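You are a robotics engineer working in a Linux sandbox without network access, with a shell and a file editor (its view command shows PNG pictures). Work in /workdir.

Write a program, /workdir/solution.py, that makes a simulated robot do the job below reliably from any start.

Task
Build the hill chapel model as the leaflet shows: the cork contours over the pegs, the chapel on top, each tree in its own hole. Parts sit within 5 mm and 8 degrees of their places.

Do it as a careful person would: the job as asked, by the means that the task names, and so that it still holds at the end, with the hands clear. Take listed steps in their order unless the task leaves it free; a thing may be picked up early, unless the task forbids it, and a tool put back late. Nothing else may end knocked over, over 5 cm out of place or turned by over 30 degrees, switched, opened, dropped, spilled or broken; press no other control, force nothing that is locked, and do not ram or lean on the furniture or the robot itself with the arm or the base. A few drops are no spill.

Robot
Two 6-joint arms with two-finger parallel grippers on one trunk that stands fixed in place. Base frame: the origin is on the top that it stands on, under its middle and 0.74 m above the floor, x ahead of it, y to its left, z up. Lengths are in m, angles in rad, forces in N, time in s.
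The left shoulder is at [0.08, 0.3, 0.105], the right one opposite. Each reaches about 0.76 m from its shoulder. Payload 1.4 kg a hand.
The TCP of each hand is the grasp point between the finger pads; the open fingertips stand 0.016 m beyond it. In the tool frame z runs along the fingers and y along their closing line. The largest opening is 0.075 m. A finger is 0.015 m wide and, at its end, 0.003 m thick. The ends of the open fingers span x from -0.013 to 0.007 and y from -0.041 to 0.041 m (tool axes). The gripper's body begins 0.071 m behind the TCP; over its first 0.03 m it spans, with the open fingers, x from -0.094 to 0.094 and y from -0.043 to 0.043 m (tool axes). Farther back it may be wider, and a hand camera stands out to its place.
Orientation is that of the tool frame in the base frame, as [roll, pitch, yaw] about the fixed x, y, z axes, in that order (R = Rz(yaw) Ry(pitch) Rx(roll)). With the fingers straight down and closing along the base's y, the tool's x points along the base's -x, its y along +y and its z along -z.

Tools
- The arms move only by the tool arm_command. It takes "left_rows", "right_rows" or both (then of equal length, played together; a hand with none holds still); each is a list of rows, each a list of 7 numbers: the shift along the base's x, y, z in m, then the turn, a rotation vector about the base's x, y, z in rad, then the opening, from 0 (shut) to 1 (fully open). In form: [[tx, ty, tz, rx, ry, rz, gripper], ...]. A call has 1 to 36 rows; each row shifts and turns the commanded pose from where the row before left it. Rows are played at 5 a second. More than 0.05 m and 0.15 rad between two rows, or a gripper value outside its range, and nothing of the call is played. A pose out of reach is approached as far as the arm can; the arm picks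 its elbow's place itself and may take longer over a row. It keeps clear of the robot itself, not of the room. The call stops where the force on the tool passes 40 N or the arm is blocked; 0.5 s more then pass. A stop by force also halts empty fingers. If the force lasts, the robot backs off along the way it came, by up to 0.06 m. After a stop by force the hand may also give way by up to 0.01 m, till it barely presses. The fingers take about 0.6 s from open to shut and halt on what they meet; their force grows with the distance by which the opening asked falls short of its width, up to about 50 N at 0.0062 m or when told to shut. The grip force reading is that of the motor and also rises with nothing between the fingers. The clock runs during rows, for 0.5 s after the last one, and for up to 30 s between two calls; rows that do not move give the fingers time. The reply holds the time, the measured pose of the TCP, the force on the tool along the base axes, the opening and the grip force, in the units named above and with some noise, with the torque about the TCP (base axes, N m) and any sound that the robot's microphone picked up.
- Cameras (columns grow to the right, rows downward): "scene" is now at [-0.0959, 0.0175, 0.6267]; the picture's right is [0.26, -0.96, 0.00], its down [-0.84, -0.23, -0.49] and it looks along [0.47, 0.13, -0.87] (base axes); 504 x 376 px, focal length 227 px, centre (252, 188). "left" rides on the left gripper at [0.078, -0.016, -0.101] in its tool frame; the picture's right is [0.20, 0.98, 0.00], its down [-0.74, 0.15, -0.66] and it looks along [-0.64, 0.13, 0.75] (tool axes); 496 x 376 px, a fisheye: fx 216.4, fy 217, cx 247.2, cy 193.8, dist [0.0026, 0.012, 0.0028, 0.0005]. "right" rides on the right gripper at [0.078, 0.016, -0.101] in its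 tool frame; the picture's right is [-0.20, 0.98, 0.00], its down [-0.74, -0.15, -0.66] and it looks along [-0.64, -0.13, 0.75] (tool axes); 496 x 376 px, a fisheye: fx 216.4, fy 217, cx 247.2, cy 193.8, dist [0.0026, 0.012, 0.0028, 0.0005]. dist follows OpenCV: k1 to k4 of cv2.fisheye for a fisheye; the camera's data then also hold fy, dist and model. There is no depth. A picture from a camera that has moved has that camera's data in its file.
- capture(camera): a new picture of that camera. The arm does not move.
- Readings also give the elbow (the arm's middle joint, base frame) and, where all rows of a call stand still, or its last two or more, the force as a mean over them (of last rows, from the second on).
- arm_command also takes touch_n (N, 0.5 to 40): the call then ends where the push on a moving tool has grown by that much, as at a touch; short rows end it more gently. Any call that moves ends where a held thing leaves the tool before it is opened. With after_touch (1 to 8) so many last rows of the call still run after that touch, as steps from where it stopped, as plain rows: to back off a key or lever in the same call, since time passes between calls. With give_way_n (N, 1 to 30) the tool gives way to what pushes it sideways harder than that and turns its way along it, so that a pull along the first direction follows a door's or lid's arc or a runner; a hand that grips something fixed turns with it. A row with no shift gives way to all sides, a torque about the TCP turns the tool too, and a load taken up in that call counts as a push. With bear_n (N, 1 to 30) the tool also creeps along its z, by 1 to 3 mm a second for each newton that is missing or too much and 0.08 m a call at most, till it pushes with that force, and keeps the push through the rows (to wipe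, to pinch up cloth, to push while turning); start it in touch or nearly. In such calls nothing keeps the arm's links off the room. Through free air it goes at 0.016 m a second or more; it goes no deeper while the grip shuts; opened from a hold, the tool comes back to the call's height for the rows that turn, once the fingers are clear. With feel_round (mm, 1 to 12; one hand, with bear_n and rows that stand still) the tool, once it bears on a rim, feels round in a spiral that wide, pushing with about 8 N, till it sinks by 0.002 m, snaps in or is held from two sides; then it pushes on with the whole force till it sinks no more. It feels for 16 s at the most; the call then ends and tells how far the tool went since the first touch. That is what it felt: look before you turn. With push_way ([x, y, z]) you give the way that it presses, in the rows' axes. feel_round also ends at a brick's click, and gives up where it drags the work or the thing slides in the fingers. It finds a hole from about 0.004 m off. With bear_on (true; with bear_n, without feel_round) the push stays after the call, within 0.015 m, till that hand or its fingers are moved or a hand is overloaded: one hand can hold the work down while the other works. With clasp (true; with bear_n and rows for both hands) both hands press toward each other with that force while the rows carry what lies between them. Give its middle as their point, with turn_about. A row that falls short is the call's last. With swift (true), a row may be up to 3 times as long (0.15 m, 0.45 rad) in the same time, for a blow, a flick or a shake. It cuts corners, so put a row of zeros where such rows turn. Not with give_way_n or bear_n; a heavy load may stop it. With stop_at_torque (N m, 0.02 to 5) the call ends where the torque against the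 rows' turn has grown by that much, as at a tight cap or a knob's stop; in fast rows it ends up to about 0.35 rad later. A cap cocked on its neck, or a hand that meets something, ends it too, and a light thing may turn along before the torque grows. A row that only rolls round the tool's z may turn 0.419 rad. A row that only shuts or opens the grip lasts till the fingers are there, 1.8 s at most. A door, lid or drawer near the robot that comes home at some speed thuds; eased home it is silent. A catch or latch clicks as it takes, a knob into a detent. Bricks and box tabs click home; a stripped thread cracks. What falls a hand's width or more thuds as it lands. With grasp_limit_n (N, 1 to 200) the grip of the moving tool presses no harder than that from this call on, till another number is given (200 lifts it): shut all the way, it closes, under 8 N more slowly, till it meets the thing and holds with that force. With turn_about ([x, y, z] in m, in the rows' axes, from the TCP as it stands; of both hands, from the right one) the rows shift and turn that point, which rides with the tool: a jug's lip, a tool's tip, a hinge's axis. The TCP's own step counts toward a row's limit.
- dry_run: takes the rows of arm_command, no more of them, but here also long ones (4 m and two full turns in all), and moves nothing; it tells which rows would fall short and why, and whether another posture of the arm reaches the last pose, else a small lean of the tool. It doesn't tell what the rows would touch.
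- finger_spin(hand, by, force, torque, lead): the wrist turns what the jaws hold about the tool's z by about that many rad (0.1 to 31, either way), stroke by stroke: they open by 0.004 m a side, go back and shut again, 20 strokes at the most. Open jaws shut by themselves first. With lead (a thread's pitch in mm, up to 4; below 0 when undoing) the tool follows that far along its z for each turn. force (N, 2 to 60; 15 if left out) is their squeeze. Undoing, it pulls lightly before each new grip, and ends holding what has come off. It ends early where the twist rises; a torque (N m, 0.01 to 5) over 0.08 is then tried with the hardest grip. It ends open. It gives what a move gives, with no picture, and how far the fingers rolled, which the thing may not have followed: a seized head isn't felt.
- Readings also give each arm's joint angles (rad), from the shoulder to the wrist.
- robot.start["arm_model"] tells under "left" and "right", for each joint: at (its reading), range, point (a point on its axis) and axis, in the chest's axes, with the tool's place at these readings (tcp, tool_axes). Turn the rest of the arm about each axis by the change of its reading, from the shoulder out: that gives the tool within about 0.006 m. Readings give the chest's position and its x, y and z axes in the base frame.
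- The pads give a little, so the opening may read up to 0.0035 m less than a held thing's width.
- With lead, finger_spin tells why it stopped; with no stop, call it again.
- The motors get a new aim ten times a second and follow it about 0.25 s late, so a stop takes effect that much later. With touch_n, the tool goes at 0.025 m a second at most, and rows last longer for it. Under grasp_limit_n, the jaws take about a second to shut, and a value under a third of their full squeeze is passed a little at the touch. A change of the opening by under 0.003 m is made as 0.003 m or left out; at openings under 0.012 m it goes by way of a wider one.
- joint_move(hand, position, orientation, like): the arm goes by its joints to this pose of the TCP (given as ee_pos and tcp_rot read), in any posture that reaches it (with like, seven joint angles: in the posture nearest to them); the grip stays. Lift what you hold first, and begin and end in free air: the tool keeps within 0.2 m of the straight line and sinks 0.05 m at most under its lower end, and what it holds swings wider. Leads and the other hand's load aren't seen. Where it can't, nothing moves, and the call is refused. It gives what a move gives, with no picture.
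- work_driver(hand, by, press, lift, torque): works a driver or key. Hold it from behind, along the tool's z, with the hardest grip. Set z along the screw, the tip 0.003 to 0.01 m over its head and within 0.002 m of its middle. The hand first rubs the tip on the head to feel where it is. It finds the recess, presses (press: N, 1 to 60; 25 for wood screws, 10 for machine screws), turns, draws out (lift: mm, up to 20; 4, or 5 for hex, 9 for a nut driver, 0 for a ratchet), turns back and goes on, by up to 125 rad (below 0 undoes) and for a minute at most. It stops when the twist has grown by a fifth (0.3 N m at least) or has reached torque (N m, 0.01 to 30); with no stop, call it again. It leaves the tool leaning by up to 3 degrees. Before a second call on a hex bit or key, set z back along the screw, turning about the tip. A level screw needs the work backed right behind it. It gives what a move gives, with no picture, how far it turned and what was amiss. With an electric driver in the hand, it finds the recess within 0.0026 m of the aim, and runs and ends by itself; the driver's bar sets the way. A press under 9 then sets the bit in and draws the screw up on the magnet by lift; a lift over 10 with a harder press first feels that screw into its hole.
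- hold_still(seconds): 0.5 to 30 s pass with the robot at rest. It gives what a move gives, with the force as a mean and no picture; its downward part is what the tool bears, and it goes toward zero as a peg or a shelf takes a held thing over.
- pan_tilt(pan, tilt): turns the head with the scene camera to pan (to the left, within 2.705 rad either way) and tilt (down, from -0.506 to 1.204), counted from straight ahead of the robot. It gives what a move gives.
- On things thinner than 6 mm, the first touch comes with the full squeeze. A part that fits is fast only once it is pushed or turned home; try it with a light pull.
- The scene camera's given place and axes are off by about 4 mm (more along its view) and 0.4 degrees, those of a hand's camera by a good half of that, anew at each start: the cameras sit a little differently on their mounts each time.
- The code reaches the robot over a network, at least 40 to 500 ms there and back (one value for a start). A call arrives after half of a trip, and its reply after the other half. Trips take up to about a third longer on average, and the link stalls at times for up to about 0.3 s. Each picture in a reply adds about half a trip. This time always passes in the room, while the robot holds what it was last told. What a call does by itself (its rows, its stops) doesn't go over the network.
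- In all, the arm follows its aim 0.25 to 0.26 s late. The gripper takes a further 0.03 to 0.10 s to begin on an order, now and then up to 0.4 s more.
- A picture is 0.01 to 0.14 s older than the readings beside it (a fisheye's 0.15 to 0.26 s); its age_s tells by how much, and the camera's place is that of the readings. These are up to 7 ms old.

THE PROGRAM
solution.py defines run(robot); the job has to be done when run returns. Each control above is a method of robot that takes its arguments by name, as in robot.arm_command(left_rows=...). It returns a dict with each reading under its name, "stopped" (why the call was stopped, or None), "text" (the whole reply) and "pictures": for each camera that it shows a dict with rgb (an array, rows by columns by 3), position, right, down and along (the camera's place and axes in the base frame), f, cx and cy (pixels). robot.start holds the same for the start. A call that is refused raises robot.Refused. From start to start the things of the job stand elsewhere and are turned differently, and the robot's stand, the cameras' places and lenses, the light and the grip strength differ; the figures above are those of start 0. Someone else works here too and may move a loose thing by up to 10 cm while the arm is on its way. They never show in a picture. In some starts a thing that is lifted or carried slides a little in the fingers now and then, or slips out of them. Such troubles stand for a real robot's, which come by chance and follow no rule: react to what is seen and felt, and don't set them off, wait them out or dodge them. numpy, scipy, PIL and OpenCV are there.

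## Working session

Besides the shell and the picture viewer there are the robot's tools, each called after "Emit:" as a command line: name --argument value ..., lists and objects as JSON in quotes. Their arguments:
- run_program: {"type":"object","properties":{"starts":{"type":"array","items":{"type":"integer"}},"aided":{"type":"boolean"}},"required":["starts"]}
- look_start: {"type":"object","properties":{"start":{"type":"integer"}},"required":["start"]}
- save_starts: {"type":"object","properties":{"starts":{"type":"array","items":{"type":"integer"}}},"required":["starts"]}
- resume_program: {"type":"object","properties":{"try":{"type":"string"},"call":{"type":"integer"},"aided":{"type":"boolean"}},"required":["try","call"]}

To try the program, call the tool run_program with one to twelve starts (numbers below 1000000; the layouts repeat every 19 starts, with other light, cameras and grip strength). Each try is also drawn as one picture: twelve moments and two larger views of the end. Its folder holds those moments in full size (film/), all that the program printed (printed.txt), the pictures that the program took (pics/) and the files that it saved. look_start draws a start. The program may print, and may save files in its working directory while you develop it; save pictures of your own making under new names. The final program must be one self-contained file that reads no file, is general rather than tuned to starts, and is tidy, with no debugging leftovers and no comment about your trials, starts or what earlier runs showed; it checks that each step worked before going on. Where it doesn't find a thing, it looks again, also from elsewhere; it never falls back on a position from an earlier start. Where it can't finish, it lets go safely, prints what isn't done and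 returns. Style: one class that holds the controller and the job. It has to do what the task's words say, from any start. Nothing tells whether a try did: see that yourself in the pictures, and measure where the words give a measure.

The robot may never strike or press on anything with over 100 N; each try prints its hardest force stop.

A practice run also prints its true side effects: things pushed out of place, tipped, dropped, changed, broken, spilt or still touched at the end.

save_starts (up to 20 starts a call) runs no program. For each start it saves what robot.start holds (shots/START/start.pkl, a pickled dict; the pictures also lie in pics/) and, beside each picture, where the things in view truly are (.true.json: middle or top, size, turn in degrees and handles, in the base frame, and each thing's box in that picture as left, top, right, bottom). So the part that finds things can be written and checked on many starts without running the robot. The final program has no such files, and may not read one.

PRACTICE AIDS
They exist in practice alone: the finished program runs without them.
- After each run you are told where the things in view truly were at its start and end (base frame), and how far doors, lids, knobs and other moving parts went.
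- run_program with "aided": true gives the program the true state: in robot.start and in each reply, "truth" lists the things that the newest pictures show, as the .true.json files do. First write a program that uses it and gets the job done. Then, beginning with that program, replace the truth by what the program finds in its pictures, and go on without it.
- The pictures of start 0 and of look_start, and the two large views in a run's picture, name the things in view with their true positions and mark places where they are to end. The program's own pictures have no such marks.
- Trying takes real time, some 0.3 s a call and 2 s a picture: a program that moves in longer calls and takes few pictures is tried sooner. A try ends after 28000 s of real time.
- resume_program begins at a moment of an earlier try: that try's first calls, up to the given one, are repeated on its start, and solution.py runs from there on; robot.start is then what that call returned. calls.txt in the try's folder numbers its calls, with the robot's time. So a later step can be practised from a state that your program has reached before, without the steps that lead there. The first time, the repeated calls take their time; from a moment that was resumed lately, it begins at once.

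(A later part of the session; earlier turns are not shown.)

View /workdir/v/c30.png

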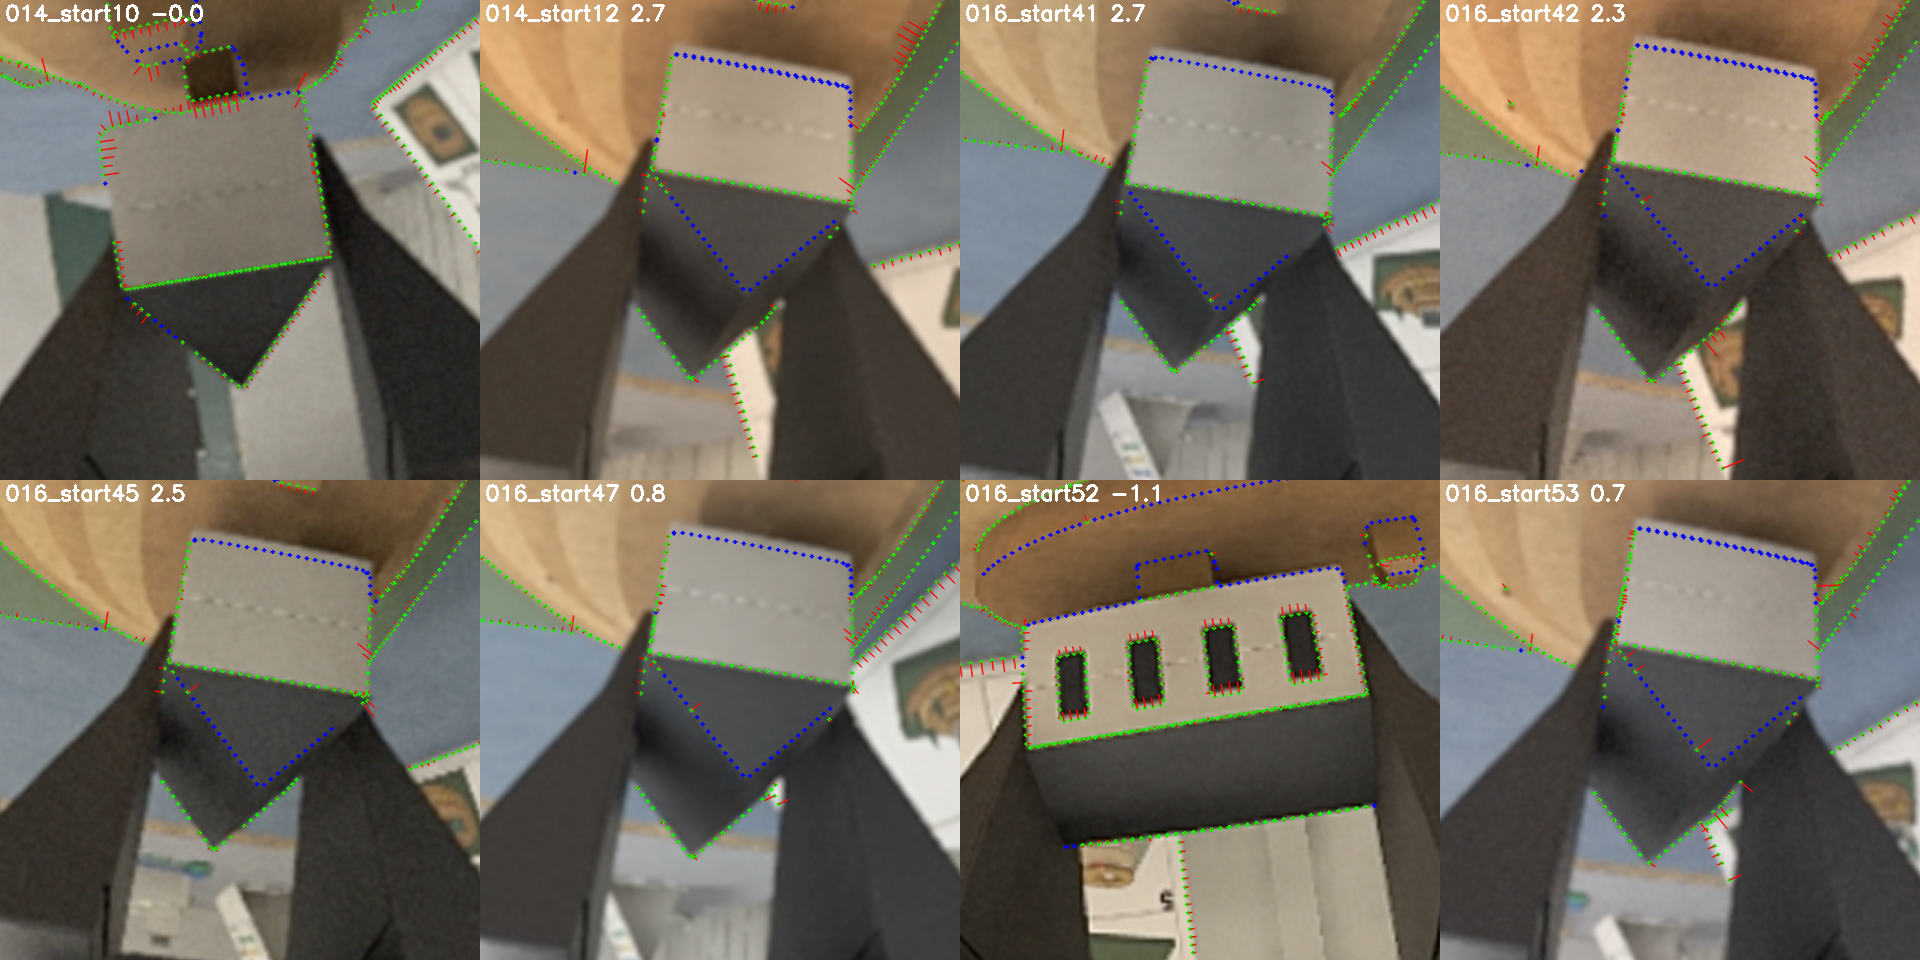

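```bash
cd /workdir/src; wc -l [a-f]_*.py; cat a_geom.py
```

```text
   294 a_geom.py
   362 b_see.py
   134 c_parts.py
   243 d_class.py
   161 e_move.py
   237 e_plan.py
   364 f_job.py
  1795 total
"""Build the hill chapel model: contours over the pegs, the chapel on top, trees in their holes.

The edges of modelled shapes are matched in every picture, and one Kalman filter turns them into the
poses of all things and the errors of the arms and cameras. Each part is then planned, picked, lined
up by sight, pushed home and checked. Lengths are in m, angles in rad; poses are 4 x 4 matrices.
"""
from itertools import combinations, permutations, product, takewhile
from types import SimpleNamespace as Record

import cv2
import numpy as np
from scipy.spatial import ConvexHull
from scipy.spatial.transform import Rotation

# ---------------------------------------------------------------------------------- rigid motions

X, Y, Z = np.eye(3)
norm = np.linalg.norm


def cheapest(costs, count):
    """The flat indices of the lowest finite costs, count at most."""
    return np.argsort(costs, None)[:min(np.isfinite(costs).sum(), count)]


def pose(rotation=np.eye(3), position=(0, 0, 0)):
    T = np.zeros(np.broadcast_shapes(np.shape(rotation)[:-2], np.shape(position)[:-1]) + (4, 4))
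    T[..., :3, :3], T[..., :3, 3], T[..., 3, 3] = rotation, position, 1
    return T


def shift(x=0.0, y=0.0, z=0.0):
    return pose(position=np.stack(np.broadcast_arrays(x, y, z), -1))


def skew(v):
    return np.cross(np.eye(3), v)


def spin(axis, angle):
    """Turn(s) about a unit axis through the origin."""
    angle, K = np.asarray(angle, float)[..., None, None], skew(axis)
    return pose(np.eye(3) + np.sin(angle) * K + (1 - np.cos(angle)) * (K @ K))


def inverse(T):
    back = np.swapaxes(T[..., :3, :3], -1, -2)
    return pose(back, -(back @ T[..., :3, 3:])[..., 0])


def apply(T, points):
    return points @ np.swapaxes(T[..., :3, :3], -1, -2) + T[..., None, :3, 3]


def nudged(T, step):
    """T shifted by step[:3] and turned about its own origin by the rotation vector step[3:6]."""
    return pose(cv2.Rodrigues(np.asarray(step[3:6], float))[0] @ T[:3, :3], T[:3, 3] + step[:3])


def between(A, B):
    """The step with which nudged takes A to B."""
    return np.r_[B[:3, 3] - A[:3, 3], Rotation.from_matrix(B[:3, :3] @ A[:3, :3].T).as_rotvec()]


def lever(axes, point):
    """Turns a step along the given axes about a point into a twist about the base's origin."""
    return np.block([[axes, skew(point) @ axes], [np.zeros((3, 3)), axes]])


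# ------------------------------------------------------------------------------------------- arms

SIDES = {"left": 1, "right": -1}
JOINTS = [((0, 0, 0), Z), ((0.02, 0, 0.105), Y), ((0, 0, 0.264), Y), ((0.245, 0, 0.06), Y),
          ((0.074, 0, 0), Z), ((0, 0, 0), X)]
FLANGE = spin(Y, np.pi / 2) @ shift(0.044, 0, 0.1663)
LOWEST = np.array([-1.9, -0.35, 0.45, -1.52, -1.52, -2.04])
HIGHEST = np.array([1.9, 2.04, 3.04, 1.52, 1.52, 2.04])
MASSES = [(1, (0, 0, 0.132), 1.47), (2, (0.12, 0, 0.03), 0.98), (3, (0, 0, 0), 0.47),
          (4, (0, 0, 0), 0.4), (6, (-0.04, 0, -0.09), 0.7)]
FINGERS_DOWN = pose(np.diag([-1.0, 1.0, -1.0]))
FULL_OPENING = 0.075


def links(q):
    """Poses of the six links and of the tool in the frame of the arm's foot."""
    T, frames = np.eye(4), []
    for (offset, axis), angle in zip(JOINTS, np.moveaxis(q - [0, 0, np.pi / 2, 0, 0, 0], -1, 0)):
        T = T @ shift(*offset) @ spin(axis, angle)
        frames.append(T)
    return np.stack(frames + [T @ FLANGE], -3)


def joint_angles(T):
    """Joint angles for tool poses in the foot's frame; too far a pose gives too straight an elbow."""
    wrist = T @ inverse(FLANGE)
    x, y, z = np.moveaxis(wrist[..., :3, 3], -1, 0)
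    yaw = np.arctan2(y, x)
    M = spin(Z, -yaw) @ wrist
    pitch = np.arctan2(-M[..., 2, 0], M[..., 0, 0])
    out, up = np.hypot(x, y) - 0.02 - 0.074 * np.cos(pitch), z - 0.105 + 0.074 * np.sin(pitch)
    upper, fore, kink = 0.264, np.hypot(0.245, 0.06), np.arctan2(0.06, 0.245)
    bend = np.arccos(np.clip((out ** 2 + up ** 2 - upper ** 2 - fore ** 2) / (2 * upper * fore), -1, 1))
    shoulder = np.arctan2(out, up) - np.arctan2(fore * np.sin(bend), upper + fore * np.cos(bend))
    elbow = bend + kink
    return np.stack([yaw, shoulder, elbow, pitch - shoulder - elbow + np.pi / 2,
                     np.arcsin(np.clip(M[..., 1, 0], -1, 1)), np.arctan2(-M[..., 1, 2], M[..., 1, 1])], -1)


def leeway(q):
    """How far the joint nearest to its limit is from it."""
    return np.minimum(q - LOWEST, HIGHEST - q).min(-1)


def joint_twists(frames):
    axes = np.array([T[:3, :3] @ axis for T, (_, axis) in zip(frames, JOINTS)])
    return np.hstack([np.cross(frames[:6, :3, 3], axes), axes]).T


def gravity_torques(q):
    frames = links(q)
    twists, torques = joint_twists(frames), np.zeros(6)
    for link, centre, mass in MASSES:
        rise = twists[2] + np.cross(twists[3:].T, apply(frames[link], np.array([centre])))[:, 2]
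        torques[:link + 1] += 9.81 * mass * rise[:link + 1]
    return torques


def friction_lags(q):
    """How far each joint stays behind its aim; it grows with the load."""
    return np.array([4, 2, 4, 7, 6, 5.5]) / 1000 + 0.0013 * abs(gravity_torques(q))


# ----------------------------------------------------------------------------------------- shapes

# Colours of upward faces beside the table's: ln(red / green), ln(blue / green), ln(green).
COLOURS = {"table": (0, 0, 0), "felt": (-0.01, -0.36, 0), "wood": (0.37, -0.62, 0.15),
           "cork": (0.39, -0.55, 0.25), "white": (0.14, -0.19, 0.65), "stone": (0.13, -0.17, 0.5),
           "slate": (0.1, -0.1, -0.15), "copper": (-0.28, -0.23, 0.2), "spruce": (-0.18, -0.42, -0.35),
           "birch": (0.33, -1.05, 0.25), "bark": (0.3, -0.4, -0.4), "dark": (0.1, -0.12, -0.45),
           "grey": (0.1, -0.12, -0.1), "paper": (0.14, -0.17, 0.85), "floor": (0.14, -0.18, -0.1),
           "glass": (0.15, -0.2, -1)}


def oblong(width, depth, z, x=0.0, y=0.0):
    return np.array([(-1, -1, 0), (1, -1, 0), (1, 1, 0), (-1, 1, 0)]) * (width / 2, depth / 2, 0) + (x, y, z)


def circle(radius, z, x=0.0, y=0.0, corners=16):
    angles = np.linspace(0, 2 * np.pi, corners, endpoint=False)
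    return np.c_[x + radius * np.cos(angles), y + radius * np.sin(angles), np.full(corners, z)]


def along(starts, ends, counts):
    """So many evenly spread points on each segment, and the segment of each."""
    segment = np.repeat(np.arange(len(starts)), counts)
    share = (np.arange(len(segment)) - np.repeat(np.cumsum(counts) - counts, counts) + 0.5) / counts[segment]
    return starts[segment] + (ends - starts)[segment] * share[:, None], segment


def loft(rings, colour="dark", holes=(), smooth=False):
    """A convex piece that is spanned by rings of corners, less its holes."""
    rings = np.array(rings, float)
    corners = rings.reshape(-1, 3)
    planes = ConvexHull(corners).equations
    planes = planes[np.unique(planes.round(5), axis=0, return_index=True)[1]]
    starts, ends = [corners], [np.roll(rings, -1, 1).reshape(-1, 3)]
    if rings.shape[1] == 4:
        starts.append(rings[:-1].reshape(-1, 3))
        ends.append(rings[1:].reshape(-1, 3))
    middle = (corners.min(0) + corners.max(0)) / 2
    return Record(rings=rings, planes=planes, walls=planes[abs(planes[:, 2]) < 0.9], colour=colour,
                  holes=holes, smooth=smooth, starts=np.vstack(starts), ends=np.vstack(ends),
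                  middle=middle, radius=norm(corners - middle, axis=1).max())


def box(xs, ys, zs, colour="dark"):
    return loft([oblong(np.ptp(xs), np.ptp(ys), z, np.mean(xs), np.mean(ys)) for z in zs], colour)


def moved(piece, T):
    return loft(apply(T, piece.rings), piece.colour, [moved(hole, T) for hole in piece.holes], piece.smooth)


def peg(width, depth, bottom, top, x=0.0, taper=0.0028):
    return loft([oblong(width, depth, bottom, x), oblong(width, depth, top - taper, x),
                 oblong(width - 0.0032, depth - 0.0032, top, x)], "wood")


def shape(*pieces, slack=0.00025):
    """A rigid set of pieces. slack: how far its true edges may lie from these; None: don't match them."""
    corners = np.vstack([piece.rings.reshape(-1, 3) for piece in pieces])
    middle = (corners.min(0) + corners.max(0)) / 2
    radius = norm(corners - middle, axis=1).max()
    edged = [part for piece in pieces for part in (piece, *piece.holes)]
    starts, ends = np.vstack([p.starts for p in edged]), np.vstack([p.ends for p in edged])
    counts = norm(ends - starts, axis=1) // np.clip(radius / 12, 0.004, 0.012)
    dots = np.vstack([corners, along(starts, ends, counts.astype(int))[0]])
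    return Record(pieces=pieces, corners=corners, dots=dots, middle=middle, radius=radius, slack=slack)


LAYER, BOARD_TOP, PEG_TOP = 0.01, 0.03, 0.092
SQUARE_PEG, WIDE_PEG, WINDOW = -0.0225, 0.0255, (0.027, 0.032)
TREE_HOLES = {"largest": [("spruce", 0.139, -0.0248), ("birch", 0.0486, -0.0857)],
              "large": [("spruce", 0.1124, 0.0126), ("spruce", 0.0881, -0.0502), ("birch", -0.0183, -0.0614)]}
RACK_ROW = {"spruce 1": -0.094, "birch 1": -0.047, "spruce 2": 0.0, "spruce 3": 0.047, "birch 2": 0.094}
# Each outline is an ellipse (middle, size) whose radius is scaled by a Fourier series (in 1/1000).
OUTLINES = {
    "largest": ((0.04, -0.02), (0.221, 0.148), (1011.6, -21.4, 26.5, -4.2, 1.5, 26, 37.2, -8.8, 0.9, 20.8, -10.1, 0, 1.8)),
    "large": ((0.033, -0.013), (0.193, 0.124), (1023.1, -36, 16.9, -2.1, 2.2, 19.3, 29.8, -22.7, -1.2, 18.3, -8.4, -1.2, 1.3)),
    "medium": ((0.023, -0.007), (0.165, 0.1), (1033.5, -17.7, 0.9, -2.2, 0.7, 14.7, 22.9, -35.4, -0.9, 14.3, -6.2, -0.4, 0.4)),
    "small": ((0.016, -0.003), (0.14, 0.078), (1053, -6.6, 0.6, -0.6, 0.1, 10.2, 15.5, -47, 0.1, 10.2, -4.5, 0.3, 0.3)),
    "smallest": ((0.013, 0.0), (0.12, 0.054), (1053.4, -25.4, 0.7, 1.3, 0.3, 2.8, 7.8, -56.4, -0.4, 8.7, -2.8, -0.2, 0.4))}
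WINDOWED = list(OUTLINES)[:-1]


def contour_shape(name):
    middle, size, series = OUTLINES[name]
    angles = np.linspace(0, 2 * np.pi, 48, endpoint=False)
    waves = [np.ones(48)] + [wave(k * angles) for k in range(1, 7) for wave in (np.cos, np.sin)]
    outline = middle + np.c_[np.cos(angles), np.sin(angles)] * size * (np.dot(series, waves) / 2000)[:, None]
    cuts = [(0.0108, 0.0108, SQUARE_PEG), (0.0168, 0.0108, WIDE_PEG)] + [(*WINDOW, 0)] * (name in WINDOWED)
    holes = [loft([oblong(width, depth, z, x) for z in (0, LAYER)]) for width, depth, x in cuts]
    holes += [loft([circle(0.0028, z, x, y, 10) for z in (0, LAYER)]) for _, x, y in TREE_HOLES.get(name, [])]
    return shape(loft([np.c_[outline, np.full(48, z)] for z in (0, LAYER)], "cork", holes))


def tree_shape(kind, heights, radii):
    """Heights and radii of the crown in mm."""
    crown = [circle(radius / 990, z / 1000) for z, radius in zip(heights, radii)]
    trunk = [circle(0.0025, z) for z in (0, heights[0] / 2000, heights[0] / 1000 + 0.001)]
    return shape(loft(crown, kind, smooth=True), loft(trunk, "bark", smooth=True))


def finger_shape(side):
    """Sections in mm: z, x of the back, x of the front, thickness."""
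    sections = [(16, -4, 6, 2.9), (8, -11.8, 6.7, 3.9), (-2, -19.9, 6.6, 5.7), (-12, -26.3, 6.7, 7.4),
                (-24, -37, 6.8, 12.2), (-36, -52, 6.7, 17.4), (-48, -75, 7, 26), (-60, -94, 7, 26)]
    rings = np.array([[(back, 0, z), (front, 0, z), (front, side * thick, z), (back, side * thick * 0.8, z)]
                      for z, back, front, thick in sections]) / 1000
    return shape(loft(rings[:4]), loft(rings[3:6]), loft(rings[5:]), slack=0.0008)


def hand_shape(side):
    sides = (-0.016 * side - 0.017, -0.016 * side + 0.017)
    camera = [[(x, y, z) for x, z in ((0.091, -0.091), (0.105, -0.108), (0.08, -0.131), (0.066, -0.113))] for y in sides]
    return shape(box((-0.094, 0.008), (-0.044, 0.044), (-0.1, -0.06)), box((-0.08, -0.008), (-0.036, 0.036), (-0.2, -0.1)),
                 loft(camera), box((-0.01, 0.08), sides, (-0.145, -0.118)), slack=None)


SHAPES = {name: contour_shape(name) for name in OUTLINES}
SHAPES.update(
    baseboard=shape(loft([oblong(0.25, 0.176, z, 0.0378, -0.0182) for z in (0, BOARD_TOP)], "felt"),
                    peg(0.01, 0.01, BOARD_TOP, PEG_TOP, SQUARE_PEG), peg(0.016, 0.01, BOARD_TOP, PEG_TOP, WIDE_PEG)),
    nave=shape(loft([oblong(0.061, 0.03, 0), oblong(0.0636, 0.033, 0.0015), oblong(0.0636, 0.033, 0.026)], "stone"),
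               loft([oblong(0.065, 0.034, 0.026), oblong(0.065, 0.0001, 0.044)], "slate"),
               *[loft([oblong(0.0058, 0.0332, z, x) for z in (0.009, 0.022)], "glass") for x in (-0.0216, -0.0072, 0.0072, 0.0216)]),
    tower=shape(loft([oblong(0.028, 0.028, z) for z in (0, 0.058)], "white"), peg(0.01, 0.01, 0.058, 0.066, taper=0.0015),
                *[loft([oblong(*size, z) for z in (0.04, 0.052)], "glass") for size in ((0.006, 0.0282), (0.0282, 0.006))]),
    spire=shape(loft([oblong(0.028, 0.028, 0), oblong(0.028, 0.028, 0.0109), oblong(0.0017, 0.0017, 0.05)], "copper")),
    spruce=tree_shape("spruce", (24, 25.6, 28.7, 33.1, 42.3, 52.4, 58.4, 64.7), (4, 10.1, 10.2, 10.25, 7.9, 5.25, 3.3, 1.1)),
    birch=tree_shape("birch", (23.3, 25.2, 28.2, 33.6, 39.5, 44, 47.2, 49.1), (3.9, 8.4, 10.2, 10.7, 10.5, 9.05, 6.6, 2.9)),
    rack=shape(box((-0.1104, 0.1104), (-0.013, 0.013), (0, 0.02), "grey")),
    leaflet=shape(loft([oblong(0.424, 0.19, 0, 0, -0.003), oblong(0.424, 0.002, 0.265, 0, 0.052)], "paper"), slack=0.004))
FINGERS = {side: finger_shape(side) for side in (1, -1)}
HANDS = {side: hand_shape(side) for side in (1, -1)}
LINK_SHAPES = [shape(box((-0.042, 0.058), (-0.045, 0.045), (0, 0.14)), slack=None),
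               shape(box((-0.035, 0.035), (-0.04, 0.04), (0, 0.2)), box((-0.042, 0.042), (-0.052, 0.052), (0.17, 0.31)), slack=None),
               shape(box((0, 0.28), (-0.036, 0.036), (0.02, 0.095)), slack=None),
               shape(box((0, 0.105), (-0.036, 0.036), (-0.04, 0.07)), slack=None)]
STAND = shape(loft([circle(0.05, 0), circle(0.05, 0.02)]), loft([oblong(0.068, 0.068, 0), oblong(0.06, 0.06, 0.5, -0.11)]),
              *[box((0.02, 0.1), (y - 0.105, y + 0.105), (0, 0.004)) for y in (-0.3, 0.3)], slack=None)


def distance(body, points):
    """A lower bound of how far points in a shape's frame lie outside it."""
    nearest = np.full(points.shape[:-1], np.inf)
    for piece in body.pieces:
        outside = (points @ piece.planes[:, :3].T + piece.planes[:, 3]).max(-1)
        for hole in piece.holes:
            outside = np.maximum(outside, -(points @ hole.walls[:, :3].T + hole.walls[:, 3]).max(-1))
        nearest = np.minimum(nearest, outside)
    return nearest


def gap(a, poses_a, b, poses_b, enough):
    """The gap between two shapes for each pair of their poses, up to enough."""
    relative = inverse(poses_b) @ poses_a
    gaps = np.full(len(relative), enough)
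    near = np.flatnonzero(distance(b, apply(relative, a.middle[None])[:, 0]) < a.radius + enough)
    for one, other, T in ((a, b, relative[near]), (b, a, inverse(relative[near]))) if len(near) else ():
        dots = apply(T, one.dots)
        close = ((dots > other.corners.min(0) - enough) & (dots < other.corners.max(0) + enough)).all(-1)
        np.minimum.at(gaps, near[np.nonzero(close)[0]], distance(other, dots[close]))
    return gaps
```

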